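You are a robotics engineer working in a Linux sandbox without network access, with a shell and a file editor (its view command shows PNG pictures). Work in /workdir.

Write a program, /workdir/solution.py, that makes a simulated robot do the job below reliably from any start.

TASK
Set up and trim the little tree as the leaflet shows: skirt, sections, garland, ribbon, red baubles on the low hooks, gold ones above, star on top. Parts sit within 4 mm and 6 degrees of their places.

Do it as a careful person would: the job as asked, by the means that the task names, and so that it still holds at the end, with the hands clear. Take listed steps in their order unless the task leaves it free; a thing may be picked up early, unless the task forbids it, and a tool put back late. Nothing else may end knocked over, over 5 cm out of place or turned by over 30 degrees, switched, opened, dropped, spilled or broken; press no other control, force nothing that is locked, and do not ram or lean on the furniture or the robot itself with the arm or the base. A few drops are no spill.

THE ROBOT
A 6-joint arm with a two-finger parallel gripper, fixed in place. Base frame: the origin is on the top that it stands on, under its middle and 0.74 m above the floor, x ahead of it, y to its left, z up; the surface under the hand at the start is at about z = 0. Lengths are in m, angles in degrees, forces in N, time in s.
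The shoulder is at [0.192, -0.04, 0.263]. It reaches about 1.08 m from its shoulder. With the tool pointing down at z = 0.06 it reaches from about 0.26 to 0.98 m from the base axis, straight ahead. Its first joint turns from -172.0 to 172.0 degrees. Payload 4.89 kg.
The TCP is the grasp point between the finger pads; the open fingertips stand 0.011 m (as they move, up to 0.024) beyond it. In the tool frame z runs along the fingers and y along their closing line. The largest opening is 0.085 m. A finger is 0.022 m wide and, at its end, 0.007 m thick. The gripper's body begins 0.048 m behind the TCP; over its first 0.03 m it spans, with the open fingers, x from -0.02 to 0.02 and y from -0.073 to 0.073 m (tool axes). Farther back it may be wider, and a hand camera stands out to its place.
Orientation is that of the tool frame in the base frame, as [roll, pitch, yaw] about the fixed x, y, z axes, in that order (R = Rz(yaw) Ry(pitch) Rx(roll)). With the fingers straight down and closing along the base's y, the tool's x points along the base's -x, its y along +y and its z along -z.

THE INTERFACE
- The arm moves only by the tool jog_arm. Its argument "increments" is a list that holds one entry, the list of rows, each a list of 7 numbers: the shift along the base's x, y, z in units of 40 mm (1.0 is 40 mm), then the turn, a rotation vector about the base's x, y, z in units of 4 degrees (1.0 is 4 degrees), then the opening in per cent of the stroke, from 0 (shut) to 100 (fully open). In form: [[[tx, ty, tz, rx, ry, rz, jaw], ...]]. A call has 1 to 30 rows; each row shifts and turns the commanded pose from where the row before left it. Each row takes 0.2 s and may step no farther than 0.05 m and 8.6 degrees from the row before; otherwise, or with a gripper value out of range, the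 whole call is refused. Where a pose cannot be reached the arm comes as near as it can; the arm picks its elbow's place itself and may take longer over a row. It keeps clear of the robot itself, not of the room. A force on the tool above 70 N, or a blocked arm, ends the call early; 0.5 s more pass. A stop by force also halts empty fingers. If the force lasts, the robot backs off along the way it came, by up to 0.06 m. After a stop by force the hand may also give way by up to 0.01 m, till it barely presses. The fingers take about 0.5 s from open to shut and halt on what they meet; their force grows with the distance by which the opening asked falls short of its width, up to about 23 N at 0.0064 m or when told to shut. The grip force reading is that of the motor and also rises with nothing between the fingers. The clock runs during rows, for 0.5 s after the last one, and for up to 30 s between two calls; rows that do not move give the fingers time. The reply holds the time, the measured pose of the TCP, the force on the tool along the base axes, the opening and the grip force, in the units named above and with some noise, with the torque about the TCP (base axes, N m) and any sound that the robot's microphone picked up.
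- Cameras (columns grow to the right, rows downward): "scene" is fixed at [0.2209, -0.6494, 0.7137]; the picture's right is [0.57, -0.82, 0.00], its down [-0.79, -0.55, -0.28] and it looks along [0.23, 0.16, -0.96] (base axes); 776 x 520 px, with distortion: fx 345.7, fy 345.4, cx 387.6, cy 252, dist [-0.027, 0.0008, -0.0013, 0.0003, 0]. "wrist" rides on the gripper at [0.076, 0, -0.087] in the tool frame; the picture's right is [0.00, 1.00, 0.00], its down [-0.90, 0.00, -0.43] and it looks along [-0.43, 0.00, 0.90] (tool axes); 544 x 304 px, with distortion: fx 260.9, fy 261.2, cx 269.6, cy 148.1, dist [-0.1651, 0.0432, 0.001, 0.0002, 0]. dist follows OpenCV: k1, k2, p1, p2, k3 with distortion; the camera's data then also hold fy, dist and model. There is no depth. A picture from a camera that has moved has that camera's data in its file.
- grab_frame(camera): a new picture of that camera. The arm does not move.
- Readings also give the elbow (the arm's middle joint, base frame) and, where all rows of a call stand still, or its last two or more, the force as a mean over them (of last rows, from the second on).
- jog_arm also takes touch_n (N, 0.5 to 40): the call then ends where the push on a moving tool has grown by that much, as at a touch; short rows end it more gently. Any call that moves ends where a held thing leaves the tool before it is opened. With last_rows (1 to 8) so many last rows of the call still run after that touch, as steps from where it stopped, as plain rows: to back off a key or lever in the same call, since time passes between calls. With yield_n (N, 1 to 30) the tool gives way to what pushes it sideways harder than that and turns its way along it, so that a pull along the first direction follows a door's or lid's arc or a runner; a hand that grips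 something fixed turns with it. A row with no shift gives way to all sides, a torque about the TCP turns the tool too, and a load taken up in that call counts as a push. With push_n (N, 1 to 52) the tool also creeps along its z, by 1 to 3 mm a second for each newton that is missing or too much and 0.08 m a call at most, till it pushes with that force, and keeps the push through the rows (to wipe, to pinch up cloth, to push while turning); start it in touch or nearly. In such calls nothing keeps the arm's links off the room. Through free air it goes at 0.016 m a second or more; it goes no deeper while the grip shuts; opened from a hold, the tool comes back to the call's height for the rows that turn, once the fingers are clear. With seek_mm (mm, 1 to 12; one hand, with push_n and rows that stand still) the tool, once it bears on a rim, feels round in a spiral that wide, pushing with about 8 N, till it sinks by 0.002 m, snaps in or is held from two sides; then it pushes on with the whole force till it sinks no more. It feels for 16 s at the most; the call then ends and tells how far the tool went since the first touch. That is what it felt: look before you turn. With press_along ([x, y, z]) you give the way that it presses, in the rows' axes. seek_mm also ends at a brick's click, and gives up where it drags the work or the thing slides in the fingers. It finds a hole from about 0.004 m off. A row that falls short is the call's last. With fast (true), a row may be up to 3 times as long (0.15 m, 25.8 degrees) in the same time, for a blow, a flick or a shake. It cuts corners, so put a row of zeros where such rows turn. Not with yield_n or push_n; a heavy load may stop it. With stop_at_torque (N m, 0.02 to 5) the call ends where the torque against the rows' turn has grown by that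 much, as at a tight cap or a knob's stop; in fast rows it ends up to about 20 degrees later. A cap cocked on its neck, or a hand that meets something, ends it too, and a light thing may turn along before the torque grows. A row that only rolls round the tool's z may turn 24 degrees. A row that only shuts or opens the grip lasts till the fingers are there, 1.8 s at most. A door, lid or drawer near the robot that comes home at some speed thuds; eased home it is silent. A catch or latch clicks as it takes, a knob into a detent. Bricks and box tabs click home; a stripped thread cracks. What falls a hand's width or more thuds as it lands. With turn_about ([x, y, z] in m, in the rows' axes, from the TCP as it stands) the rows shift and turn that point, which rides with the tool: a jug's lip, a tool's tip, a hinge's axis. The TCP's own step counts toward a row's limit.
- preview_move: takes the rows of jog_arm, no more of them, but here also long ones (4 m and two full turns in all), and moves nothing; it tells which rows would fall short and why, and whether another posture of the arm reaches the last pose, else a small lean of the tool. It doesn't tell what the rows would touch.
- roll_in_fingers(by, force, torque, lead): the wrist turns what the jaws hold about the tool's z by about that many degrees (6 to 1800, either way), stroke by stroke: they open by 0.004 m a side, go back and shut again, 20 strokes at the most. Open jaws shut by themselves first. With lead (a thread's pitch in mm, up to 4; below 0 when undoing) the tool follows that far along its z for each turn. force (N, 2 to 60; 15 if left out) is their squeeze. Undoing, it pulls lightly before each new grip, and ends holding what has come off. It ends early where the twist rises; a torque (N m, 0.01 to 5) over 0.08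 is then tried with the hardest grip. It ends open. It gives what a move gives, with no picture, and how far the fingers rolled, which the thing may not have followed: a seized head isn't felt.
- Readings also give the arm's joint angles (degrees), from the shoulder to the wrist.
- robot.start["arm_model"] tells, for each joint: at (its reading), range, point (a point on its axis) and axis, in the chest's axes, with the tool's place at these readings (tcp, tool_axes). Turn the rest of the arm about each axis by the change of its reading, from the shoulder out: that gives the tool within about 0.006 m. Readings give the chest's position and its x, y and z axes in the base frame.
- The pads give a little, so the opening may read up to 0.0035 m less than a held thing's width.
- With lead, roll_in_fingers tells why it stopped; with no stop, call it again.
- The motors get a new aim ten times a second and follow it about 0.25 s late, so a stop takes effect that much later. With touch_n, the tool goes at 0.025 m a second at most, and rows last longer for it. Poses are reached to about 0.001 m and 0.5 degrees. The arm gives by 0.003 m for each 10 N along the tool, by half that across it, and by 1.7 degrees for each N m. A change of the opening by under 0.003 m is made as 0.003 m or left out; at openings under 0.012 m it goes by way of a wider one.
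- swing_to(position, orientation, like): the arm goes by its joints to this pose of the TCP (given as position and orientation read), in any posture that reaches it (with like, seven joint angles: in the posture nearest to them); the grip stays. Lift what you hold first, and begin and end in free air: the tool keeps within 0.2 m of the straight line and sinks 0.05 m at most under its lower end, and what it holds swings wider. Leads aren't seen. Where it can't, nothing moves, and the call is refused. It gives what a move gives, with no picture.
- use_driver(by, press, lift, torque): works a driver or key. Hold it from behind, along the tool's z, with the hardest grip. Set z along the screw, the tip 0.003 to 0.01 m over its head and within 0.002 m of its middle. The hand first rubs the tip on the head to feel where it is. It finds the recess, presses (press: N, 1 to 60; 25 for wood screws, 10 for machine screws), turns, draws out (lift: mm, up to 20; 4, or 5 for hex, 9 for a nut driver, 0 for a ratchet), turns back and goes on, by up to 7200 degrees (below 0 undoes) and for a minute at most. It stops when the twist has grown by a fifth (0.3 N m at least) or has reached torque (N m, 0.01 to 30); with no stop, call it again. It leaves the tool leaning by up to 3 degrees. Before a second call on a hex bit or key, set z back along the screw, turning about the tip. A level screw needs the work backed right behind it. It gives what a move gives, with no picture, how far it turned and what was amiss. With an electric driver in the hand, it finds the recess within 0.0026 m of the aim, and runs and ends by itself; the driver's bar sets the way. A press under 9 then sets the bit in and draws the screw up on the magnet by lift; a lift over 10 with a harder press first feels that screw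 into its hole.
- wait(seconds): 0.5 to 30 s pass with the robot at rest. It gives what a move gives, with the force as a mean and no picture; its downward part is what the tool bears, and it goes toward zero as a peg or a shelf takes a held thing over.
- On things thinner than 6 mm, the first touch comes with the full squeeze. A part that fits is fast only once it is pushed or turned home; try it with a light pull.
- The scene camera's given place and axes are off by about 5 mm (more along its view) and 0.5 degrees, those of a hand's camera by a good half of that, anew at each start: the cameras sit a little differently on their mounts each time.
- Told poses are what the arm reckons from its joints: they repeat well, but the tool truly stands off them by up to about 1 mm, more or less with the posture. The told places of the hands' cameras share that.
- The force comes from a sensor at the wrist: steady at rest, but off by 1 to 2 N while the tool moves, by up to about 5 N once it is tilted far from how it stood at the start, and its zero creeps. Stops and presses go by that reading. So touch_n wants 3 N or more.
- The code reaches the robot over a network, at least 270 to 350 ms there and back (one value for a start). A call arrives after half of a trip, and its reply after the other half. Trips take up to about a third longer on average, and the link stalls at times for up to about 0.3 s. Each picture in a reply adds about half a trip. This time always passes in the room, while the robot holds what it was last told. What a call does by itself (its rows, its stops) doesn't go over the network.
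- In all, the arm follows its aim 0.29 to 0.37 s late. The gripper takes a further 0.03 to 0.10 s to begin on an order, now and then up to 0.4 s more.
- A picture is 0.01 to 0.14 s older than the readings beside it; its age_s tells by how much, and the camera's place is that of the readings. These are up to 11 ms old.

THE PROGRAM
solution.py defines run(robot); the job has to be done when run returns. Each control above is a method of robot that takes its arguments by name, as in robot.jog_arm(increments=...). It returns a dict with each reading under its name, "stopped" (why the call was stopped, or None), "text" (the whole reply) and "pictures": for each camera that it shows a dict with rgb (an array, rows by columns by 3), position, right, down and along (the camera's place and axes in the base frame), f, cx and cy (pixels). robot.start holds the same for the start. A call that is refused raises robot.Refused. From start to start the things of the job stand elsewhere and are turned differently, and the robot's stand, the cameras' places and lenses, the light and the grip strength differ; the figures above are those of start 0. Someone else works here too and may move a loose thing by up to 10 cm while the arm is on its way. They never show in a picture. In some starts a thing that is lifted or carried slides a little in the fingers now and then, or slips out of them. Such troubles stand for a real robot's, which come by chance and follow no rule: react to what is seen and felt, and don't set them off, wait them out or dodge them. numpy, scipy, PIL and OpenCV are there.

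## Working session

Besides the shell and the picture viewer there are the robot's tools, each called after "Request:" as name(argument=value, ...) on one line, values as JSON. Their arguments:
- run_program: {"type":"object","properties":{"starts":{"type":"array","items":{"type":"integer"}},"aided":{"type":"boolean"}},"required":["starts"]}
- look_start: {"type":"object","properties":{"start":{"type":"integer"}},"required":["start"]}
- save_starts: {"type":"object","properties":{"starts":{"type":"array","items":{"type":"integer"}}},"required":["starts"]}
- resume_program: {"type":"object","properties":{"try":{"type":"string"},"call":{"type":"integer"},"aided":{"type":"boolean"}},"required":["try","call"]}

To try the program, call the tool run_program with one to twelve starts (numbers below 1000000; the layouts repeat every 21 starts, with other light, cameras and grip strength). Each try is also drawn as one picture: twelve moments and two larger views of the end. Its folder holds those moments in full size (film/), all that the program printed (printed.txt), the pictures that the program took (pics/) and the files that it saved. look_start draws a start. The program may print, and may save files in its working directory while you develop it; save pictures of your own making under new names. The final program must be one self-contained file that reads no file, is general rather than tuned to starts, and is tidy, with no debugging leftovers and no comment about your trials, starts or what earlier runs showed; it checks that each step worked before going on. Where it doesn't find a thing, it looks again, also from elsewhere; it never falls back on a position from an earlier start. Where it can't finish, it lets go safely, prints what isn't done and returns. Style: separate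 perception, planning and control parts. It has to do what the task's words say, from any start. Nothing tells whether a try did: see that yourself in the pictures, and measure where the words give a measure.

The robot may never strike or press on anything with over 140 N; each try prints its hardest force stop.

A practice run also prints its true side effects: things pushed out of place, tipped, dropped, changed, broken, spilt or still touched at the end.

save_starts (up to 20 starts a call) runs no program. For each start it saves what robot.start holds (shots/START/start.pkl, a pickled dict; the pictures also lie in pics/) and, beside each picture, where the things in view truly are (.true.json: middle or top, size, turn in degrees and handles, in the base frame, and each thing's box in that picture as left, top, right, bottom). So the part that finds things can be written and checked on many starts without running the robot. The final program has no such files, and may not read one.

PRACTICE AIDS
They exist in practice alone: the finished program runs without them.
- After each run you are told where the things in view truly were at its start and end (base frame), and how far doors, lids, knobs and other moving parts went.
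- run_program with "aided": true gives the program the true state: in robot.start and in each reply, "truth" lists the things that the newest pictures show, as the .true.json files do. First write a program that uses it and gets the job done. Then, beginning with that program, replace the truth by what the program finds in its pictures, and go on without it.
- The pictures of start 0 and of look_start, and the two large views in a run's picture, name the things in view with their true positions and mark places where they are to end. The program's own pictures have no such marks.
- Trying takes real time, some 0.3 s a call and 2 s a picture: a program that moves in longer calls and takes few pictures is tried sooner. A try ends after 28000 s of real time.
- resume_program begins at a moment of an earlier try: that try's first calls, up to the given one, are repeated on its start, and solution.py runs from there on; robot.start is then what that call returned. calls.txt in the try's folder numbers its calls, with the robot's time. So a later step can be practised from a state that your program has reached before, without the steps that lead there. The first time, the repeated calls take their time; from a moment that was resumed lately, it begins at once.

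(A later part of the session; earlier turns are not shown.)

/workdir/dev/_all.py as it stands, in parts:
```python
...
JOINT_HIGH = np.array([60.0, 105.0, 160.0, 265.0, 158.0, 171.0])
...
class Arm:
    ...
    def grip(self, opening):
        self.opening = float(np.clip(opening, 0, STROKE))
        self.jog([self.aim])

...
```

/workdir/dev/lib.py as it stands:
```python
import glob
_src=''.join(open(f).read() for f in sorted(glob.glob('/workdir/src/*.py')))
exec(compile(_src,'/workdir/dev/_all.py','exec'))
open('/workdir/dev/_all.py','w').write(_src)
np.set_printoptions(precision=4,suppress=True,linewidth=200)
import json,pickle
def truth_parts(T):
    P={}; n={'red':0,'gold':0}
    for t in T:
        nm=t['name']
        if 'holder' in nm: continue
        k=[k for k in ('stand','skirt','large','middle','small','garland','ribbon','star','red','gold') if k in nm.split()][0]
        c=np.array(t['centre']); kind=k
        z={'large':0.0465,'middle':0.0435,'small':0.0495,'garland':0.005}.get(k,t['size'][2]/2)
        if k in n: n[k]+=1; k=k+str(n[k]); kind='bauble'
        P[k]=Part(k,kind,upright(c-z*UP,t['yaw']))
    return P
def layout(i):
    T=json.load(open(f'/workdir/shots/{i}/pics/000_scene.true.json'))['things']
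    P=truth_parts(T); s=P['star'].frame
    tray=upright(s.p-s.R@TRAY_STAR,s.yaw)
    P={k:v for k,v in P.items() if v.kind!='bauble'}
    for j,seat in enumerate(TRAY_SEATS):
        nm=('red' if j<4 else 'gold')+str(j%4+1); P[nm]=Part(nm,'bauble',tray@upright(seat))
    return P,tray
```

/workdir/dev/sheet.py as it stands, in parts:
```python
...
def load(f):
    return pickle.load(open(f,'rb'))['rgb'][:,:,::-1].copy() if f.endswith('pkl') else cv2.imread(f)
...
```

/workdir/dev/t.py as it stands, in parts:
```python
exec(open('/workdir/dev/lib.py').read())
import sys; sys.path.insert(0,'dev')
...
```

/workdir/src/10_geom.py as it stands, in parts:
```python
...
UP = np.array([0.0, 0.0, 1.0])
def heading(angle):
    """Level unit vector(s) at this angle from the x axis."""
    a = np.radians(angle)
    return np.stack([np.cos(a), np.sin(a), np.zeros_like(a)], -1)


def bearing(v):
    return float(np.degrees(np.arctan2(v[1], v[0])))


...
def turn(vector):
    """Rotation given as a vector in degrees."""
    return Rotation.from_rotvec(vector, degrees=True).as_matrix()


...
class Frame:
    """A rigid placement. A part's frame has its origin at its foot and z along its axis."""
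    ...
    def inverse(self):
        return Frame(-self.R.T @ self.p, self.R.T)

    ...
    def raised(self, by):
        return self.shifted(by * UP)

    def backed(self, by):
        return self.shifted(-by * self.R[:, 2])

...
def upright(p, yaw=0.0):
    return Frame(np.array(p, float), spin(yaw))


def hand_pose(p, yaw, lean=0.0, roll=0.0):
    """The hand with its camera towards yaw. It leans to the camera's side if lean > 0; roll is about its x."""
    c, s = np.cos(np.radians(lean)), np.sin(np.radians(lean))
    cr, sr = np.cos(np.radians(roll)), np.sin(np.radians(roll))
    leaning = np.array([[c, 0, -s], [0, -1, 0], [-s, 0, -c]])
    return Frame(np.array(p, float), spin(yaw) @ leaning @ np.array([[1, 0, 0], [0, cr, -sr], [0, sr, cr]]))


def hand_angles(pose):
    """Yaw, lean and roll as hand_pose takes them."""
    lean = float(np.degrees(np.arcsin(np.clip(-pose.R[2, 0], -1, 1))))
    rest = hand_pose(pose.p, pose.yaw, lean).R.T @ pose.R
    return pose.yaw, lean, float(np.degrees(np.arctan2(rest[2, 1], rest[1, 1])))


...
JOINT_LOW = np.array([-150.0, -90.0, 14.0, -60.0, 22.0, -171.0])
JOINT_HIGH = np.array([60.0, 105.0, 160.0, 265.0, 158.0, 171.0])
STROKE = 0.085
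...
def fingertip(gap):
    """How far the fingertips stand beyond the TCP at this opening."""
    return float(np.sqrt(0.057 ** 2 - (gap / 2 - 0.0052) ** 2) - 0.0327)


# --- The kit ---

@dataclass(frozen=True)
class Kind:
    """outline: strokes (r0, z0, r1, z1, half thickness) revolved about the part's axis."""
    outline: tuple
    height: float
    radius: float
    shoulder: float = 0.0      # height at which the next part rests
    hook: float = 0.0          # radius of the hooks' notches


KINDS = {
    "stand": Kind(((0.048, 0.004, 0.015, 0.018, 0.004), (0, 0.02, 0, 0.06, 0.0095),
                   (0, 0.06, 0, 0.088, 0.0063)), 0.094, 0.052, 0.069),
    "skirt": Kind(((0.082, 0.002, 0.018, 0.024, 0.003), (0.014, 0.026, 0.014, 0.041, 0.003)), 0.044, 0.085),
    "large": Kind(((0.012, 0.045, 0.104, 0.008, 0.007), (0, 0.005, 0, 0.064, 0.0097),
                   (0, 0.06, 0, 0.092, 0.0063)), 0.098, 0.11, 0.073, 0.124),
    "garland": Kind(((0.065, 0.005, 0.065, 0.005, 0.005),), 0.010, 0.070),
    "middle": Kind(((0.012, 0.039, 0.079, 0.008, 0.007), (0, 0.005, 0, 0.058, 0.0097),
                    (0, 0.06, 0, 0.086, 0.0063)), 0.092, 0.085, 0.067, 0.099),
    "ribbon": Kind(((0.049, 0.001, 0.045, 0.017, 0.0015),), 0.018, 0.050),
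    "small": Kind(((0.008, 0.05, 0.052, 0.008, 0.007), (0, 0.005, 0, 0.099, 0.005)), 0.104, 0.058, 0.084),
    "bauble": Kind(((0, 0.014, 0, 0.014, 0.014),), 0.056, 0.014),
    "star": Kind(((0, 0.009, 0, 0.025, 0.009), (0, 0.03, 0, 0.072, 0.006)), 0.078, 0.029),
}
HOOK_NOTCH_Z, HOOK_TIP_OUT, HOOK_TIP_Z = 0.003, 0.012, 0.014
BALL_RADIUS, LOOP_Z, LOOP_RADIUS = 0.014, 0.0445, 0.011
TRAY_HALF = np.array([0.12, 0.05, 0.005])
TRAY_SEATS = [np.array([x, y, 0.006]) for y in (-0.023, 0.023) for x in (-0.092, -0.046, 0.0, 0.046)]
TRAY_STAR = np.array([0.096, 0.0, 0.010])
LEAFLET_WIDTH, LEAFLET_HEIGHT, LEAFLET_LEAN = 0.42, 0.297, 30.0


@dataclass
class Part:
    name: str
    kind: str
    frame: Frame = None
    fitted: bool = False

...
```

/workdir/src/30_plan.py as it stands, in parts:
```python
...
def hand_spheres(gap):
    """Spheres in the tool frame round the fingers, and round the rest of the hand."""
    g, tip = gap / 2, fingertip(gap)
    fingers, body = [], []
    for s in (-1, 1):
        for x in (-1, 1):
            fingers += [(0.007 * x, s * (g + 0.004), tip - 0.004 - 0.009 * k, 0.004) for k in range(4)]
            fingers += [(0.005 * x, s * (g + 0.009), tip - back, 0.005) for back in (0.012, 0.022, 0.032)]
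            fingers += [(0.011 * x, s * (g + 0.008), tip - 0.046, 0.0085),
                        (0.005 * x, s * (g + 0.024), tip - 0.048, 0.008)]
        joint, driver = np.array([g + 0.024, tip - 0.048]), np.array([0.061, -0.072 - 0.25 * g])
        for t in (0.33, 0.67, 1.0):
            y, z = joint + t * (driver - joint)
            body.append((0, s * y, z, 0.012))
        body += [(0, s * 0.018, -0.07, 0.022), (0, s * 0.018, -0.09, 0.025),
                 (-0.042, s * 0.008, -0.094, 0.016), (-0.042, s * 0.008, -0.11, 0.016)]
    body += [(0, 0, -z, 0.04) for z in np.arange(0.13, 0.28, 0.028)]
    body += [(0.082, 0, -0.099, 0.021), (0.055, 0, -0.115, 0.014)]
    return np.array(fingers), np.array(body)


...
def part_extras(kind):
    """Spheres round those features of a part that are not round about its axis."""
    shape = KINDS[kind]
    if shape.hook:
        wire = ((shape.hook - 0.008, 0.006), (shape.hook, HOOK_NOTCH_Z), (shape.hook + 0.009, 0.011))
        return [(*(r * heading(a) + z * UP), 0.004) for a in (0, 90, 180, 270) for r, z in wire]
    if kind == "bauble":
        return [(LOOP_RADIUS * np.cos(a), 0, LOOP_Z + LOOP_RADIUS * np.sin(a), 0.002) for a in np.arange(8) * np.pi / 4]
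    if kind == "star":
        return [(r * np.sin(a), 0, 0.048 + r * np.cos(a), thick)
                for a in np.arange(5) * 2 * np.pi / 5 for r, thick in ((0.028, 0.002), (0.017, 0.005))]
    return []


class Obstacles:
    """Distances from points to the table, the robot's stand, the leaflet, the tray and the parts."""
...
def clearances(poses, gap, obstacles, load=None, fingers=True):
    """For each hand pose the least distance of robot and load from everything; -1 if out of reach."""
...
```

View /workdir/view/a.png

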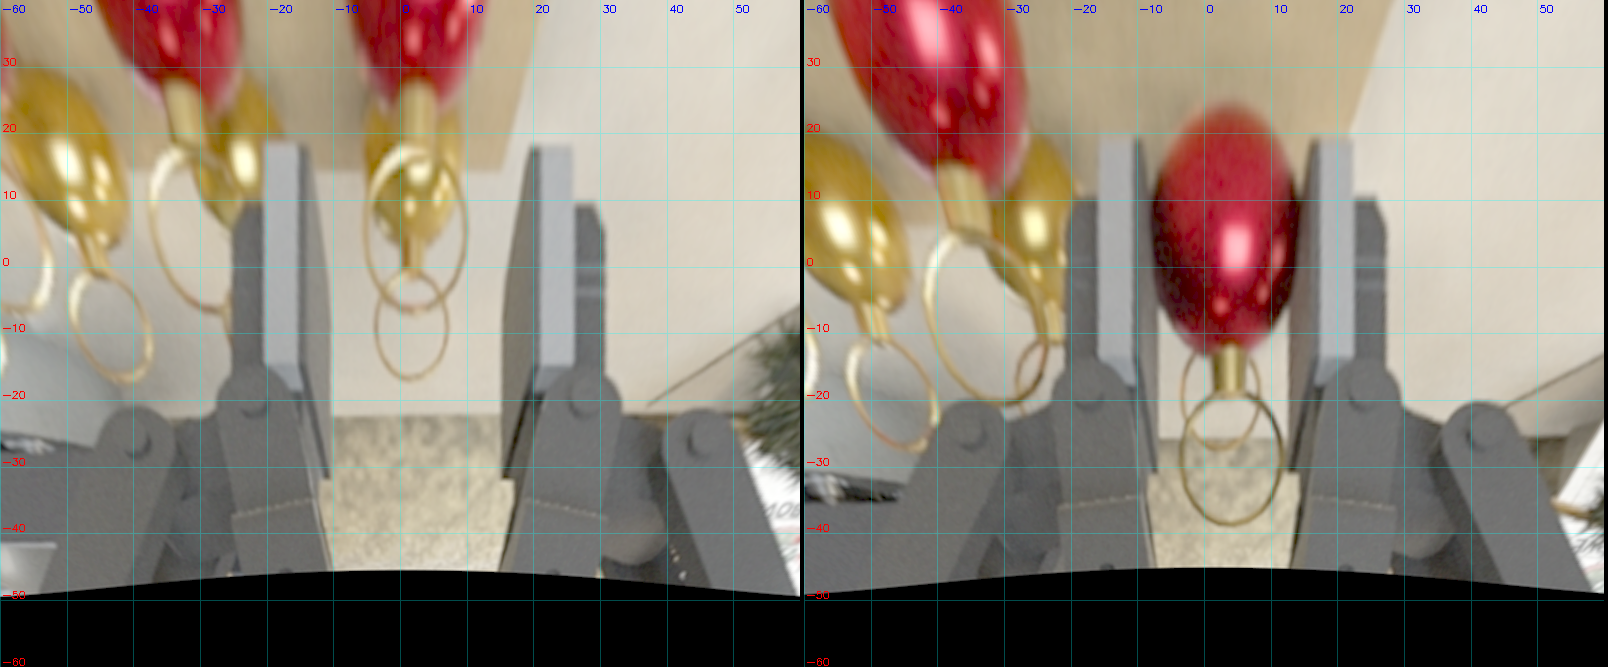

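View /workdir/start0/pics/000_scene.png

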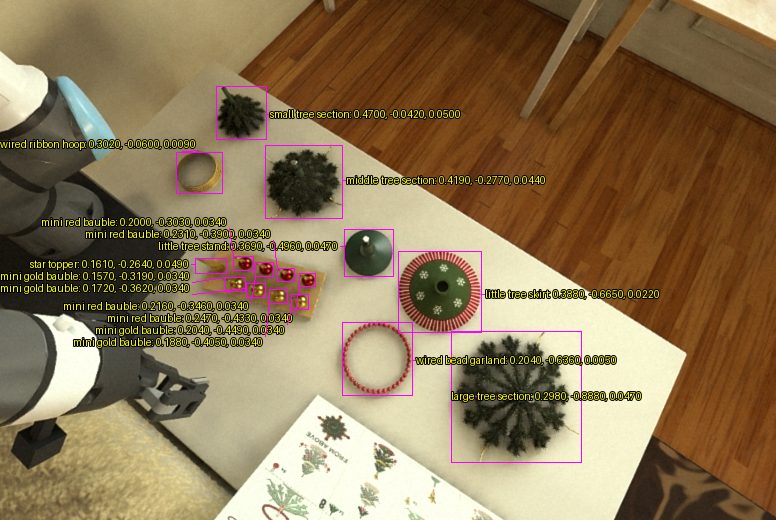

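```bash
cd /workdir; python3 - <<'E'
import re
s=open('src/10_geom.py').read()
s=s.replace("JOINT_HIGH = np.array([60.0, 105.0, 160.0, 265.0, 158.0, 171.0])","JOINT_HIGH = np.array([60.0, 105.0, 158.0, 265.0, 158.0, 171.0])")
i=s.index("# --- The kit ---")
s=s[:i]+'''# --- The kit ---

@dataclass(frozen=True)
class Kind:
    """outline: strokes (r0, z0, r1, z1, half thickness) revolved about the part's axis."""
    outline: tuple
    seat: float = 0.0          # height of its foot on the finished tree
    sleeve: float = 0.0        # how far it slides on to the part below
    period: float = 0.0        # the turn about its axis after which it looks the same; 0 if round
    hook: float = 0.0          # radius of the hooks' notches


KINDS = {
    "stand": Kind(((0.048, 0.004, 0.015, 0.018, 0.004), (0, 0.02, 0, 0.06, 0.0095), (0, 0.06, 0, 0.088, 0.0063))),
    "skirt": Kind(((0.082, 0.002, 0.018, 0.024, 0.003), (0.014, 0.026, 0.014, 0.041, 0.003)), 0.001, 0.07),
    "large": Kind(((0.012, 0.045, 0.104, 0.008, 0.007), (0, 0.005, 0, 0.064, 0.0097),
                   (0, 0.06, 0, 0.092, 0.0063)), 0.070, 0.025, 90.0, 0.121),
    "garland": Kind(((0.065, 0.005, 0.065, 0.005, 0.005),), 0.104),
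    "middle": Kind(((0.012, 0.039, 0.079, 0.008, 0.007), (0, 0.005, 0, 0.058, 0.0097),
                    (0, 0.06, 0, 0.086, 0.0063)), 0.144, 0.025, 90.0, 0.096),
    "ribbon": Kind(((0.050, 0.001, 0.044, 0.017, 0.0015),), 0.174),
    "small": Kind(((0.008, 0.05, 0.052, 0.008, 0.007), (0, 0.005, 0, 0.099, 0.005)), 0.212, 0.025, 30.0),
    "red": Kind(((0, 0.014, 0, 0.014, 0.014),), period=180.0),
    "gold": Kind(((0, 0.014, 0, 0.014, 0.014),), period=180.0),
    "star": Kind(((0, 0.009, 0, 0.02, 0.009), (0, 0.03, 0, 0.06, 0.006)), 0.296, 0.02, 180.0),
}
SECTIONS, RINGS, BAUBLES = ("large", "middle", "small"), ("garland", "ribbon"), ("red", "gold")
TIER = {"red": "large", "gold": "middle"}
HOOK_NOTCH_Z, HOOK_TIP_OUT, HOOK_TIP_Z = 0.005, 0.014, 0.014
BALL_RADIUS, LOOP_Z, LOOP_RADIUS = 0.014, 0.0445, 0.011
RIBBON_SLOPE = 22.0
STAR_CENTRE, STAR_RADIUS = 0.048, 0.030
TRAY_HALF = np.array([0.12, 0.05, 0.005])
TRAY_SEATS = {kind: [np.array([x, y, 0.006]) for x in (-0.092, -0.046, 0.0, 0.046)]
              for kind, y in (("red", -0.023), ("gold", 0.023))}
TRAY_STAR = np.array([0.096, 0.0, 0.010])
LEAFLET_WIDTH, LEAFLET_HEIGHT, LEAFLET_LEAN = 0.42, 0.297, 30.0


@dataclass(eq=False)
class Part:
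    name: str
    kind: str
    frame: Frame = None
    fitted: bool = False

    @property
    def shape(self):
        return KINDS[self.kind]
'''
open('src/10_geom.py','w').write(s)
s=open('src/30_plan.py').read()
s=s.replace('''            fingers += [(0.007 * x, s * (g + 0.004), tip - 0.004 - 0.009 * k, 0.004) for k in range(4)]
            fingers += [(0.005 * x, s * (g + 0.009), tip - back, 0.005) for back in (0.012, 0.022, 0.032)]''',
'''            fingers += [(0.0078 * x, s * (g + 0.0035), tip - 0.003 - 0.009 * k, 0.0036) for k in range(4)]
            fingers += [(0.004 * x, s * (g + 0.008), tip - back, 0.0047) for back in (0.012, 0.022, 0.032)]''')
s=s.replace('if kind == "bauble":','if kind in BAUBLES:')
s=s.replace("0.048 + r * np.cos(a)","STAR_CENTRE + r * np.cos(a)")
s=s.replace("(shape.hook + 0.009, 0.011))","(shape.hook + 0.011, 0.011))").replace("((shape.hook - 0.008, 0.006),","((shape.hook - 0.008, 0.008),")
s=s.replace("for a in (0, 90, 180, 270) for r, z in wire]","for a in (0, 90, 180, 270) for r, z in wire]").replace("z * UP), 0.004) for a in (0, 90","z * UP), 0.003) for a in (0, 90")
open('src/30_plan.py','w').write(s)
E
cat > src/35_grips.py <<'E'


@dataclass(frozen=True)
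class Grip:
    hand: Frame        # the hand in the frame of the resting part
    held: Frame        # the part in the frame of the hand, once lifted
    width: float
    opening: float     # before the grip
    release: float     # opening that lets it go
    cost: float


def pinch(point, yaw, lean, width, depth=0.0):
    """The hand with its fingertips this deep past a point."""
    return hand_pose(point, yaw, lean).backed(fingertip(width) - depth)


def grips_for(kind):
    """The ways to take a part that stands upright."""
    grips, around = [], np.arange(0.0, 360.0, 15.0)

    def add(hand, width, opening, release, cost, settled=Frame(np.zeros(3))):
        grips.append(Grip(hand, hand.inverse() @ settled, width, opening, release, cost))

    def dip(lean):
        return 0.011 * abs(np.sin(np.radians(lean)))

    if kind == "skirt" or kind in SECTIONS:
        lowest, width, leans = {"skirt": (0.029, 0.033, (0, 15, -15)), "large": (0.056, 0.019, (0, 15, 25, 35, -20)),
                                "middle": (0.050, 0.019, (0, 15, 25, -20)), "small": (0.076, 0.010, (0, 20, -20))}[kind]
        for lean in leans:
            for yaw in around:
                add(pinch((lowest + dip(lean)) * UP, yaw, lean, width), width, width + 0.024, width + 0.018,
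                    0.006 * abs(lean) + 0.1 * (lean < 0))
    elif kind in RINGS:
        radius, width, slope = (0.065, 0.010, 0.0) if kind == "garland" else (0.047, 0.003, RIBBON_SLOPE)
        for lean in (0, -15, 15, -25, 25, -35, 35, -45, 45):
            for yaw in around:
                point = radius * heading(yaw) + (0.002 if kind == "garland" else 0.004) * UP
                hinge = radius * heading(yaw) + 0.009 * UP
                settled = upright(hinge) @ Frame(np.zeros(3), turn(slope * heading(yaw + 90))) @ upright(-hinge)
                for side in (90, -90):
                    add(pinch(point + dip(lean) * UP, yaw + side, lean, width), width, width + 0.02, width + 0.011,
                        (0.03 if kind == "garland" else 0.004) * abs(lean), settled)
    elif kind in BAUBLES:
        for lean in (25, 33, 41, 49, -25, -33, -41, -49, -57):
            for askew in (0, -12, 12, -24, 24, -36, 36):
                for side in (90, -90):
                    add(pinch(BALL_RADIUS * UP, side + askew, lean, 0.028, 0.005), 0.028, 0.0345, 0.037,
                        0.01 * abs(askew) + 0.3 * (lean < 0) + 0.004 * abs(abs(lean) - 35))
    else:
        for lean in (0, 15, 30, 45, -15, -30, -45, -60):
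            for yaw in (0, 180):
                add(pinch((0.006 + dip(lean)) * UP, yaw, lean, 0.018), 0.018, 0.034, 0.03, 0.004 * abs(lean - 20))
        for lean in (-65, -75):
            for yaw in (90, -90):
                add(pinch(0.0125 * UP, yaw, lean, 0.018, 0.003), 0.018, 0.028, 0.026, 1.0)
    return grips


def hook_notch(section, k):
    """The notch of a section's hook, and the level direction in which the hook points."""
    return section.frame(section.shape.hook * heading(90 * k) + HOOK_NOTCH_Z * UP), heading(section.frame.yaw + 90 * k)


def hanging_entries(section, k):
    """Ways of a bauble on to a hook: its loop goes over the tip, inwards, and down into the notch."""
    notch, out = hook_notch(section, k)
    tip = notch + HOOK_TIP_OUT * out + (HOOK_TIP_Z - HOOK_NOTCH_Z) * UP
    centres = [tip + 0.018 * out, tip + 0.002 * out, notch + 0.001 * UP, notch - 0.006 * UP]
    return [[upright(c - LOOP_Z * UP, bearing(out) + side) for c in centres] for side in (90, -90)]


def stacking_entries(kind, tree):
    """Ways of a part down the tree's axis, one for each turn that it may have there."""
    shape = KINDS[kind]
    above, rest = (0.075, 0.005) if kind in RINGS else (shape.sleeve + (0.035 if kind == "skirt" else 0.012), 0.0)
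    yaws = np.arange(0, 360, min(shape.period, 90) or 15)
    return [[tree @ upright((shape.seat + z) * UP, yaw) for z in (above, (above + rest) / 2, rest)] for yaw in yaws]


APPROACH, LIFT = 0.045, 0.025


def risk(room):
    """What a clearance costs: nothing when it is ample, without limit when things overlap."""
    return np.where(room < -0.003, np.inf, 2 * np.exp(-np.maximum(room, -0.003) / 0.004) + np.exp(-np.abs(room) / 0.02))


def worst_room(groups, gap, obstacles):
    """The least clearance within each of several equally long groups of hand poses."""
    return clearances([pose for group in groups for pose in group], gap, obstacles).reshape(len(groups), -1).min(1)


def taking_poses(hand):
    return [hand.backed(APPROACH), hand.backed(APPROACH / 2), hand, hand.raised(LIFT)]


def placing_poses(entry, held):
    hands = [frame @ held.inverse() for frame in entry]
    return hands + [hands[-1].backed(APPROACH / 2), hands[-1].backed(APPROACH)]


def placing_costs(entries, held, release, obstacles):
    return risk(worst_room([placing_poses(entry, held) for entry in entries], release, obstacles))


def rank_grips(part, grips, entries, obstacles, count=6):
    """The best grips as (cost, grip): the hand is clear both where it takes the part and where it sets it."""
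    costs = np.array([grip.cost for grip in grips])
    for opening in {grip.opening for grip in grips}:
        same = [k for k, grip in enumerate(grips) if grip.opening == opening]
        costs[same] += risk(worst_room([taking_poses(part.frame @ grips[k].hand) for k in same], opening, obstacles))
    ranked = []
    for k in np.argsort(costs):
        if np.isinf(costs[k]) or (len(ranked) >= count and costs[k] > ranked[count - 1][0]):
            break
        cost = costs[k] + placing_costs(entries, grips[k].held, grips[k].release, obstacles).min()
        if np.isfinite(cost):
            ranked = sorted(ranked + [(cost, grips[k])], key=lambda item: item[0])
    return ranked[:count]


def choose_tree_yaw(stand, tray, leaflet):
    """The turn of the tree at which the hand has the most room at all of its hooks."""
    grips = [grip for grip in grips_for("red") if grip.cost < 0.6 and grip.hand.R[1, 0] > 0]
    scores = {}
    for yaw in np.arange(0.0, 90.0, 7.5):
        tree = {kind: Part(kind, kind, upright(stand.p + KINDS[kind].seat * UP, yaw)) for kind in SECTIONS + RINGS}
        obstacles = Obstacles(tree.values(), tray, leaflet)
        scores[yaw] = 0.0
        for tier in TIER.values():
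            for k in range(4):
                groups = [placing_poses(entry, grip.held)[::2] for grip in grips for entry in hanging_entries(tree[tier], k)]
                costs = risk(worst_room(groups, grips[0].release, obstacles)).reshape(len(grips), 2).min(1)
                scores[yaw] += np.minimum(np.sort(costs + [grip.cost for grip in grips])[:8], 10).mean()
    return min(scores, key=scores.get)
E
python3 - <<'E'
s=open('/workdir/dev/lib.py').read()
s=s.replace("k=k+str(n[k]); kind='bauble'","k=k+' '+str(n[k])").replace("v.kind!='bauble'","v.kind not in BAUBLES")
s=s.replace('''    for j,seat in enumerate(TRAY_SEATS):
        nm=('red' if j<4 else 'gold')+str(j%4+1); P[nm]=Part(nm,'bauble',tray@upright(seat))''','''    for kind in BAUBLES:
        for j,seat in enumerate(TRAY_SEATS[kind]):
            nm=f'{kind} {j+1}'; P[nm]=Part(nm,kind,tray@upright(seat))''')
open('/workdir/dev/lib.py','w').write(s)
E
cat > dev/t_plan.py <<'E'
exec(open('/workdir/dev/lib.py').read())
import time,sys
for i in map(int,sys.argv[1:]):
    t=time.time(); P,tray=layout(i); leaf=upright([0.11,-0.76,0])
    yaw=choose_tree_yaw(P['stand'].frame,tray,leaf); tree=upright(P['stand'].frame.p*[1,1,0],yaw)
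    out=[f'{i} yaw {yaw} ({time.time()-t:.0f}s)']
    for nm in ['skirt','large','garland','middle','ribbon','small']+[f'{c} {k}' for c in BAUBLES for k in (1,2,3,4)]+['star']:
        p=P[nm]; ob=Obstacles([q for q in P.values() if q is not p],tray,leaf)
        E=hanging_entries(P[TIER[p.kind]],int(nm[-1])-1) if p.kind in BAUBLES else stacking_entries(p.kind,tree)
        r=rank_grips(p,grips_for(p.kind),E,ob)
        if r:
            c,g=r[0]; h=p.frame@g.hand; a=worst_room([taking_poses(h)],g.opening,ob)[0]; b=worst_room([placing_poses(e,g.held) for e in E],g.release,ob).max()
            ang=hand_angles(g.hand if p.kind in BAUBLES+('star',) else h)
            out.append(f'{nm[:2]}{nm[-1]} {ang[0]:.0f}/{ang[1]:.0f} {a*1000:.0f},{b*1000:.0f}')
        else: out.append(nm+' NONE')
        p.frame=E[0][-1] if p.kind in BAUBLES else tree@upright(p.shape.seat*UP)
    print(' | '.join(out),f'{time.time()-t:.0f}s',flush=True)
E
export OMP_NUM_THREADS=1; (python3 dev/t_plan.py 0 1 2 3 4 5 6 7 8 9 > /tmp/a.txt & python3 dev/t_plan.py 10 11 12 13 14 15 16 17 18 19 > /tmp/b.txt; wait); cat /tmp/a.txt /tmp/b.txt
```

```text
0 yaw 82.5 (4s) | skt 84/15 33,15 | lae 153/15 59,39 | gad 24/-0 2,3 | mie -119/-0 52,33 | rin 173/-35 5,1 | sml 117/-0 70,55 | red 1 NONE | re2 90/25 2,-1 | re3 90/33 1,15 | re4 -90/33 1,12 | go1 90/25 2,13 | go2 90/25 2,13 | go3 90/25 2,13 | go4 -114/41 0,11 | str 180/30 8,11 12s
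1 yaw 67.5 (3s) | skt 91/15 33,15 | lae 159/15 59,39 | gad -149/-0 2,3 | mie 135/-0 52,33 | rin 172/-35 5,1 | sml 88/-0 70,55 | re1 -78/33 1,12 | re2 -90/25 2,6 | re3 -90/33 1,15 | re4 -78/33 1,9 | go1 -90/25 2,13 | go2 -90/25 2,13 | go3 -90/25 2,13 | go4 -114/41 0,11 | str 0/-30 8,11 11s
2 yaw 75.0 (3s) | skt 97/15 33,15 | lae 108/15 59,39 | gad 15/-0 2,3 | mie 82/-0 52,33 | rin -4/35 5,1 | sml 96/-0 70,55 | re1 90/25 2,6 | re2 102/25 2,5 | re3 -90/33 1,15 | re4 -90/33 1,13 | go1 90/-25 1,10 | go2 -90/25 2,13 | go3 -90/25 2,13 | go4 -114/41 0,11 | str 0/-45 8,11 10s
3 yaw 52.5 (3s) | skt 90/15 33,15 | lae 115/25 59,40 | gad -133/-0 2,3 | mie 91/-0 52,33 | rin -128/35 5,1 | sml 108/-0 70,55 | re1 -90/33 1,15 | re2 90/25 2,6 | re3 102/25 2,5 | re4 -66/49 -0,13 | go1 90/25 2,13 | go2 90/25 2,13 | go3 -90/25 2,13 | go4 66/-41 0,11 | str 0/-30 8,11 11s
4 yaw 82.5 (3s) | skt 90/15 33,15 | lae 83/15 59,39 | gad 33/-0 2,3 | mie 62/-0 52,33 | rin -116/35 5,1 | sml 108/-0 70,55 | re1 90/-25 2,3 | re2 -78/33 1,12 | re3 -90/33 1,15 | re4 -90/33 1,12 | go1 -90/25 2,13 | go2 -90/25 2,13 | go3 -90/25 2,13 | go4 -114/41 0,11 | str 0/-60 5,11 13s
5 yaw 82.5 (3s) | skt 90/15 33,15 | lae 134/15 59,39 | gad -135/-0 2,3 | mie -153/-0 52,33 | rin -127/-35 5,1 | sml 92/-0 70,55 | re1 78/33 1,12 | re2 90/25 2,6 | re3 -90/33 1,15 | re4 -90/33 1,15 | go1 90/25 2,13 | go2 -90/25 2,13 | go3 -90/25 2,13 | go4 -114/41 0,11 | str 0/-30 8,11 10s
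6 yaw 82.5 (3s) | skt 86/15 33,15 | lae 136/15 59,39 | gad 31/-0 2,3 | mie 65/-0 52,33 | rin 153/-35 5,1 | sml 96/-0 70,55 | re1 90/25 2,6 | re2 90/25 2,6 | re3 -90/33 1,15 | re4 -90/33 1,12 | go1 90/-25 2,10 | go2 -90/25 2,13 | go3 -90/25 2,13 | go4 -126/33 1,2 | str 0/-15 7,11 11s
7 yaw 82.5 (3s) | skt 85/15 33,15 | lae 142/15 59,39 | gad 19/-0 2,3 | mie 57/-0 52,33 | rin -139/-35 5,1 | sml 112/-0 70,55 | re1 90/-25 2,3 | re2 -90/33 1,11 | re3 -90/33 1,15 | re4 -90/33 1,14 | go1 -90/25 2,13 | go2 -90/25 2,13 | go3 -90/25 2,13 | go4 -114/41 0,11 | str 90/-65 2,8 11s
8 yaw 67.5 (3s) | skt 90/15 33,15 | lae 155/15 59,39 | gad -150/-0 2,3 | mie 133/-0 52,33 | rin 163/-35 5,1 | sml 93/-0 70,55 | re1 114/-41 -2,10 | re2 90/-25 2,3 | re3 -90/33 1,15 | re4 -78/33 1,10 | go1 90/-25 2,10 | go2 -90/25 2,13 | go3 -90/25 2,13 | go4 -114/41 0,11 | str 0/-60 7,11 10s
9 yaw 15.0 (3s) | skt 89/15 33,15 | lae 124/15 59,39 | gad -134/-0 2,3 | mie 86/-0 52,33 | rin 93/-35 5,1 | sml 96/-0 70,55 | re1 90/25 2,3 | re2 -102/33 1,12 | re3 90/-25 2,3 | re4 -78/33 1,12 | go1 -90/25 -1,13 | go2 -90/25 2,13 | go3 -90/25 2,13 | go4 -114/41 0,11 | str 90/-65 2,8 9s
10 yaw 60.0 (4s) | skt 96/15 33,15 | lae 148/15 59,39 | gad -111/-0 2,3 | mie 114/-0 52,33 | rin 38/35 5,1 | sml 97/-0 70,55 | re1 90/25 2,6 | re2 -90/25 2,4 | re3 -90/33 1,13 | re4 -78/41 0,13 | go1 -90/25 2,13 | go2 -90/25 2,13 | go3 -90/25 2,13 | go4 -114/41 0,11 | str 0/-45 8,11 12s
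11 yaw 82.5 (3s) | skt 135/15 33,15 | lae 74/15 59,39 | gad 33/-0 2,3 | mie -125/-0 52,33 | rin -1/35 5,1 | sml 100/-0 70,55 | re1 90/33 1,15 | re2 90/25 2,6 | re3 -90/33 1,15 | re4 -90/33 1,13 | go1 90/25 2,13 | go2 90/25 2,13 | go3 -90/25 2,13 | go4 -114/41 0,11 | str 0/-15 7,11 10s
12 yaw 75.0 (3s) | skt 89/15 33,15 | lae 159/15 59,39 | gad -117/-0 2,3 | mie -121/-0 52,33 | rin 9/35 5,1 | sml 72/-0 70,55 | re1 90/-25 2,3 | re2 -90/25 2,6 | re3 -90/33 1,15 | re4 -90/33 1,12 | go1 -90/25 2,13 | go2 -90/25 2,13 | go3 -90/25 2,13 | go4 -114/41 0,11 | str 90/-65 2,8 11s
13 yaw 37.5 (3s) | skt 90/15 33,15 | lae 102/15 59,39 | gad -114/-0 2,3 | mie 90/-0 52,33 | rin 155/-35 5,1 | sml 104/-0 70,55 | red 1 NONE | re2 -90/25 2,6 | re3 78/-25 2,3 | re4 -90/33 1,15 | go1 90/-25 2,10 | go2 -90/25 2,13 | go3 -90/25 2,13 | go4 66/-41 0,11 | str 90/-65 2,8 9s
14 yaw 45.0 (3s) | skt 91/15 33,15 | lae 156/15 59,39 | gad -139/-0 2,3 | mie 135/-0 52,33 | rin -48/35 5,1 | sml 82/-0 70,55 | red 1 NONE | red 2 NONE | re3 102/25 2,5 | re4 -90/33 1,10 | gold 1 NONE | go2 102/25 -0,8 | go3 -90/25 2,13 | go4 66/-41 0,11 | str 180/15 7,11 10s
15 yaw 82.5 (3s) | skt 88/15 33,15 | lae 164/15 59,39 | gad 14/-0 2,3 | mie -116/-0 52,33 | rin -85/35 5,1 | sml 99/-0 70,55 | re1 102/-41 -0,14 | re2 -90/33 1,15 | re3 -90/33 1,15 | re4 -90/33 1,12 | go1 -90/25 2,13 | go2 -90/25 2,13 | go3 -90/25 2,13 | go4 -114/41 0,11 | str 0/-60 0,11 11s
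16 yaw 82.5 (3s) | skt 79/15 33,15 | lae 110/15 59,39 | gad 27/-0 2,3 | mie -120/-0 52,33 | rin 45/35 5,1 | sml 105/-0 70,55 | re1 90/33 1,15 | re2 90/25 2,6 | re3 -90/33 1,15 | re4 -90/33 1,15 | go1 90/25 2,13 | go2 -90/25 2,13 | go3 -90/25 2,13 | go4 -114/41 0,11 | str 0/-45 4,11 12s
17 yaw 82.5 (3s) | skt 90/15 33,15 | lae 85/15 59,39 | gad 34/-0 2,3 | mie -117/-0 52,33 | rin 18/35 5,1 | sml 99/-0 70,55 | re1 90/33 1,15 | re2 90/33 1,15 | re3 -90/33 1,15 | re4 -90/33 1,11 | go1 90/25 2,13 | go2 90/25 2,13 | go3 -90/25 2,13 | go4 -114/41 0,11 | str 0/-15 7,11 10s
18 yaw 82.5 (3s) | skt 91/15 33,15 | lae 132/15 59,39 | gad -133/-0 2,3 | mie -145/-0 52,33 | rin -127/-35 5,1 | sml 103/-0 70,55 | re1 90/25 2,6 | re2 90/25 2,6 | re3 -90/33 1,15 | re4 -102/33 1,12 | go1 -90/25 2,13 | go2 -90/25 2,13 | go3 -90/25 2,13 | go4 -114/41 0,11 | str 180/30 8,11 11s
19 yaw 0.0 (3s) | skt 11/15 33,15 | lae 110/15 59,39 | gad -133/-0 2,3 | mie 91/-0 52,33 | rin 94/-35 5,1 | sml 104/-0 70,55 | re1 90/33 -2,15 | re2 102/25 2,5 | re3 -90/25 2,6 | re4 -102/33 1,12 | go1 102/25 1,5 | go2 90/-25 2,10 | go3 -90/25 2,13 | go4 -114/41 0,11 | str 0/-45 3,11 11s
```

```bash
cd /workdir; cat > dev/t_plan2.py <<'E'
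exec(open('/workdir/dev/lib.py').read())
import time,sys
def G():
    out=[]
    for lean in (0,10,-10,17,-17,25, 33, 41, 49, -25, -33, -41, -49, -57,-65,-75):
        for a in range(0,360,15):
            h=pinch(BALL_RADIUS*UP,a,lean,0.028,0.005); out.append(Grip(h,h.inverse(),0.028,0.0345,0.037,0.0))
    return out
g=G()
for i in range(20):
    P,tray=layout(i); s=P['stand'].frame.p
    print(i,[round(float(np.linalg.norm((P[n].frame.p-s)[:2])),3) for n in ('red 1','gold 1','red 2','garland')],round(bearing(P['red 1'].frame.p-s)),round(tray.yaw),end=' ; ')
print()
for i,yaw in ((0,82.5),(13,37.5),(14,45),(14,0),(19,0),(8,67.5)):
    P,tray=layout(i); leaf=upright([0.11,-0.76,0]); tree=upright(P['stand'].frame.p*[1,1,0],yaw)
    for nm in ['skirt','large','garland','middle','ribbon','small']: P[nm].frame=tree@upright(P[nm].shape.seat*UP)
    for nm,gone in (('red 1',()),('red 1',('red 2','red 3','red 4')),('gold 1',('red 1','red 2','red 3','red 4'))):
        p=P[nm]; ob=Obstacles([q for q in P.values() if q is not p and q.name not in gone],tray,leaf)
        a=worst_room([taking_poses(p.frame@x.hand) for x in g],0.0345,ob)
        E=[e for k in range(4) for e in hanging_entries(P[TIER[p.kind]],k)]
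        res=[]
        for k in np.where(a>-0.002)[0]:
            b=worst_room([placing_poses(e,g[k].held) for e in E],0.037,ob).reshape(4,2).max(1)
            res.append((min(a[k],b.max()),a[k],b,hand_angles(g[k].hand)[:2]))
        res.sort(key=lambda r:-r[0])
        print(i,nm,len(gone),len(res),[(np.round(r[3]).tolist(),round(r[1]*1000),np.round(np.maximum(r[2],-0.099)*1000).astype(int).tolist()) for r in res[:3]])
E
python3 dev/t_plan2.py
```

```text
0 [0.137, 0.172, 0.174, 0.216] 153 110 ; 1 [0.181, 0.202, 0.224, 0.181] 109 88 ; 2 [0.145, 0.18, 0.181, 0.206] 133 89 ; 3 [0.175, 0.174, 0.22, 0.182] 97 105 ; 4 [0.223, 0.269, 0.237, 0.228] 146 68 ; 5 [0.145, 0.166, 0.189, 0.207] 117 98 ; 6 [0.189, 0.235, 0.202, 0.235] 163 83 ; 7 [0.244, 0.289, 0.257, 0.222] 153 74 ; 8 [0.204, 0.249, 0.218, 0.185] 144 66 ; 9 [0.155, 0.18, 0.198, 0.185] 122 96 ; 10 [0.169, 0.184, 0.214, 0.162] 105 92 ; 11 [0.14, 0.18, 0.169, 0.216] 151 94 ; 12 [0.238, 0.284, 0.246, 0.176] 147 62 ; 13 [0.172, 0.209, 0.206, 0.192] 120 72 ; 14 [0.119, 0.138, 0.164, 0.162] 103 88 ; 15 [0.211, 0.254, 0.232, 0.233] 149 80 ; 16 [0.153, 0.172, 0.197, 0.218] 124 107 ; 17 [0.146, 0.182, 0.181, 0.163] 144 98 ; 18 [0.171, 0.206, 0.207, 0.21] 154 111 ; 19 [0.13, 0.166, 0.167, 0.219] 136 92 ; 
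0 red 1 0 5 [([45.0, 10.0], -1, [-13, -13, -13, -24]), ([0.0, 25.0], -2, [-15, -15, -15, -15]), ([180.0, -25.0], -2, [-15, -15, -15, -15])]
0 red 1 3 10 [([60.0, 25.0], 0, [-2, -2, -2, -9]), ([-120.0, -25.0], 0, [-2, -2, -2, -9]), ([60.0, 17.0], 1, [-13, -13, -13, -25])]
0 gold 1 4 76 [([90.0, 25.0], 2, [13, 13, 13, 13]), ([105.0, 25.0], 2, [6, 6, -36, 5]), ([-90.0, -25.0], 2, [10, 10, 10, 10])]
13 red 1 0 35 [([120.0, 25.0], 0, [-2, -10, -2, -3]), ([-60.0, -25.0], 0, [-2, -10, -2, -3]), ([-60.0, -17.0], -2, [-7, -7, -7, -7])]
13 red 1 3 68 [([135.0, -41.0], 0, [0, -39, 0, -2]), ([-45.0, 41.0], 0, [0, -39, -39, -2]), ([-45.0, 49.0], 0, [4, -33, -33, 4])]
13 gold 1 4 85 [([90.0, -25.0], 2, [10, 10, 10, 10]), ([75.0, -25.0], 1, [6, 6, 6, 6]), ([90.0, -33.0], 1, [15, 11, 15, 15])]
14 red 1 0 5 [([-15.0, 25.0], 0, [-15, -15, -15, -25]), ([0.0, 25.0], -2, [-15, -15, -15, -15]), ([-15.0, 33.0], -1, [-15, -15, -15, -18])]
14 red 1 3 11 [([135.0, -65.0], -1, [-31, -39, -99, -6]), ([150.0, -49.0], 0, [-20, -18, -9, -9]), ([-30.0, 49.0], 0, [-9, -18, -18, -9])]
14 gold 1 4 16 [([30.0, 17.0], 2, [-15, -15, -15, -15]), ([15.0, 25.0], 2, [-15, -15, -15, -15]), ([-15.0, 25.0], 2, [-15, -15, -15, -19])]
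14 red 1 0 0 []
14 red 1 3 5 [([135.0, -65.0], -1, [12, -49, -31, -31]), ([-30.0, 49.0], -2, [-9, -40, -18, -9]), ([150.0, -49.0], -2, [-9, -40, -18, -9])]
14 gold 1 4 24 [([90.0, 25.0], 0, [8, 13, 13, -42]), ([-90.0, -25.0], 0, [8, 10, 10, 10]), ([90.0, 33.0], -2, [15, 15, 1, -45])]
19 red 1 0 4 [([90.0, 25.0], 0, [-6, 6, 6, -58]), ([-90.0, -25.0], 0, [-6, 3, 3, 3]), ([45.0, 10.0], -1, [-24, -13, -13, -13])]
19 red 1 3 13 [([90.0, 25.0], 0, [-6, 6, 6, -58]), ([-90.0, -25.0], 0, [-6, 3, 3, 3]), ([75.0, 25.0], -1, [0, 5, 4, 5])]
19 gold 1 4 61 [([105.0, 25.0], 2, [4, 6, 6, -36]), ([-75.0, -25.0], 2, [4, -36, 6, 6]), ([105.0, 17.0], 3, [0, 0, 0, -22])]
8 red 1 0 67 [([-60.0, -17.0], 1, [-7, -7, -7, -40]), ([75.0, -17.0], -1, [-7, -7, -7, -19]), ([90.0, -17.0], -1, [-8, -8, -8, -28])]
8 red 1 3 111 [([105.0, -25.0], 2, [3, 3, 3, -7]), ([-60.0, 33.0], 1, [4, -7, -43, 3]), ([120.0, -33.0], 1, [4, -7, 4, 3])]
8 gold 1 4 93 [([75.0, -25.0], 2, [6, 6, 6, 6]), ([90.0, -25.0], 2, [10, 10, 10, 10]), ([60.0, -33.0], 1, [5, 3, 5, 5])]
```

```bash
cd /workdir; python3 - <<'E'
import pickle
s=pickle.load(open('shots/1/start.pkl','rb'))
for j in s['arm_model']['joints'] if 'joints' in s['arm_model'] else s['arm_model']: print(j)
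E
cat > dev/t_plan2.py <<'E'
exec(open('/workdir/dev/lib.py').read())
import time,sys
JOINT_HIGH[3]=300
def G():
    out=[]
    for lean in (25, 33, 41, 49, -25, -33, -41, -49, -57,-65,-72,-78):
        for a in range(0,360,15):
            h=pinch(BALL_RADIUS*UP+(0.002*UP if lean<-60 else 0),a,lean,0.028,0.005); out.append(Grip(h,h.inverse(),0.028,0.0345,0.037,0.0))
    return out
g=G()
def taking_poses(hand): return [hand.backed(0.045),hand.backed(0.02),hand,hand.raised(0.005),hand.raised(0.005).backed(0.02)]
for i in (0,13,14,19,8,11,2):
  for yaw in (0,22.5,45,67.5):
    P,tray=layout(i); leaf=upright([0.11,-0.76,0]); tree=upright(P['stand'].frame.p*[1,1,0],yaw)
    for nm in ['skirt','large','garland','middle','ribbon','small']: P[nm].frame=tree@upright(P[nm].shape.seat*UP)
    for nm,gone in (('red 1',('red 2',)),):
        p=P[nm]; ob=Obstacles([q for q in P.values() if q is not p and q.name not in gone],tray,leaf)
        a=worst_room([taking_poses(p.frame@x.hand) for x in g],0.0345,ob)
        E=[e for k in range(4) for e in hanging_entries(P[TIER[p.kind]],k)]
        res=[]
        for k in np.where(a>-0.002)[0]:
            b=worst_room([placing_poses(e,g[k].held) for e in E],0.037,ob).reshape(4,2).max(1)
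            res.append((min(a[k],b.max()),a[k],b,hand_angles(g[k].hand)[:2]))
        res.sort(key=lambda r:-r[0])
        print(i,yaw,len(res),[(np.round(r[3]).astype(int).tolist(),round(r[1]*1000),np.round(np.maximum(r[2],-0.099)*1000).astype(int).tolist()) for r in res[:2]])
E
python3 dev/t_plan2.py
```

```text
at
range
point
axis
slides
tcp
tool_axes
0 0 10 [([75, 25], 2, [-4, 5, 5, 5]), ([-105, -25], 2, [-4, 3, 3, 3])]
0 22.5 16 [([75, 25], 2, [1, 5, 5, 5]), ([90, 25], 2, [5, 6, 6, -58])]
0 45 13 [([75, 25], 2, [5, 5, 5, -45]), ([90, 25], 2, [6, 6, 6, 6])]
0 67.5 14 [([75, 25], 2, [5, -5, 5, -1]), ([90, 25], 2, [6, -2, 6, -10])]
13 0 20 [([-45, 41], -1, [0, -39, -39, 0]), ([135, -41], -1, [0, -39, -23, 0])]
13 22.5 20 [([-45, 41], 0, [0, -39, -19, 0]), ([135, -41], 0, [0, -39, -19, 0])]
13 45 20 [([-45, 41], 0, [0, -28, -39, 0]), ([135, -41], 0, [0, -28, 0, 0])]
13 67.5 22 [([-45, 41], 0, [0, -26, 0, -9]), ([135, -41], 0, [-44, -26, 0, -9])]
14 0 6 [([-45, 49], 0, [4, -51, -33, -33]), ([135, -49], 0, [4, -51, -33, -33])]
14 22.5 10 [([-45, 49], 0, [4, -34, -33, -21]), ([135, -49], 0, [4, -34, -33, -21])]
14 45 13 [([-45, 49], 0, [3, -33, -33, 4]), ([135, -49], 0, [3, -33, 4, 4])]
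14 67.5 7 [([150, -49], 0, [-14, -18, -9, -9]), ([-30, 49], 0, [-14, -18, -9, -9])]
19 0 7 [([-90, -25], 2, [-6, 3, 3, 3]), ([90, 25], 2, [-6, 6, 6, -58])]
19 22.5 6 [([-90, -25], 2, [3, -58, 3, 3]), ([90, 25], 2, [6, -99, -10, -58])]
19 45 4 [([90, 25], 2, [6, -58, 6, 6]), ([75, 25], -1, [5, -45, 5, -45])]
19 67.5 3 [([60, 25], -1, [-2, -2, -2, -2]), ([-120, -25], -1, [-2, -2, -2, -2])]
8 0 38 [([105, -25], 2, [-8, -45, 3, 3]), ([120, -33], 1, [-3, 4, 0, 4])]
8 22.5 37 [([120, -33], 1, [4, -43, -12, 4]), ([-45, 41], 0, [0, -18, -13, -5])]
8 45 32 [([-60, 33], 1, [4, -17, 4, -6]), ([120, -33], 1, [4, -17, 4, -6])]
8 67.5 38 [([105, -25], 2, [3, 3, 3, -7]), ([-60, 33], 1, [4, -7, -43, 3])]
11 0 13 [([75, 25], 2, [-4, 5, 5, 5]), ([90, 25], 2, [-5, 6, 6, 6])]
11 22.5 15 [([75, 25], 2, [2, 5, 5, -45]), ([90, 25], 2, [6, 6, 6, -58])]
11 45 14 [([75, 25], 2, [5, 5, 5, -45]), ([90, 25], 2, [6, 6, 6, 6])]
11 67.5 14 [([75, 25], 2, [5, 5, 5, -6]), ([90, 25], 2, [6, 6, 6, -14])]
2 0 15 [([90, 25], 2, [-6, 6, 6, -58]), ([-90, -25], 2, [-6, 3, 3, 3])]
2 22.5 8 [([90, 25], 2, [6, 6, -9, -58]), ([-90, -25], 2, [3, 3, 3, 3])]
2 45 14 [([90, 25], 2, [6, 6, 6, 6]), ([-90, -25], 2, [3, 3, 3, 3])]
2 67.5 9 [([60, 25], -1, [-2, -2, -2, -2]), ([-120, -25], -1, [-2, -2, -2, -2])]
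```

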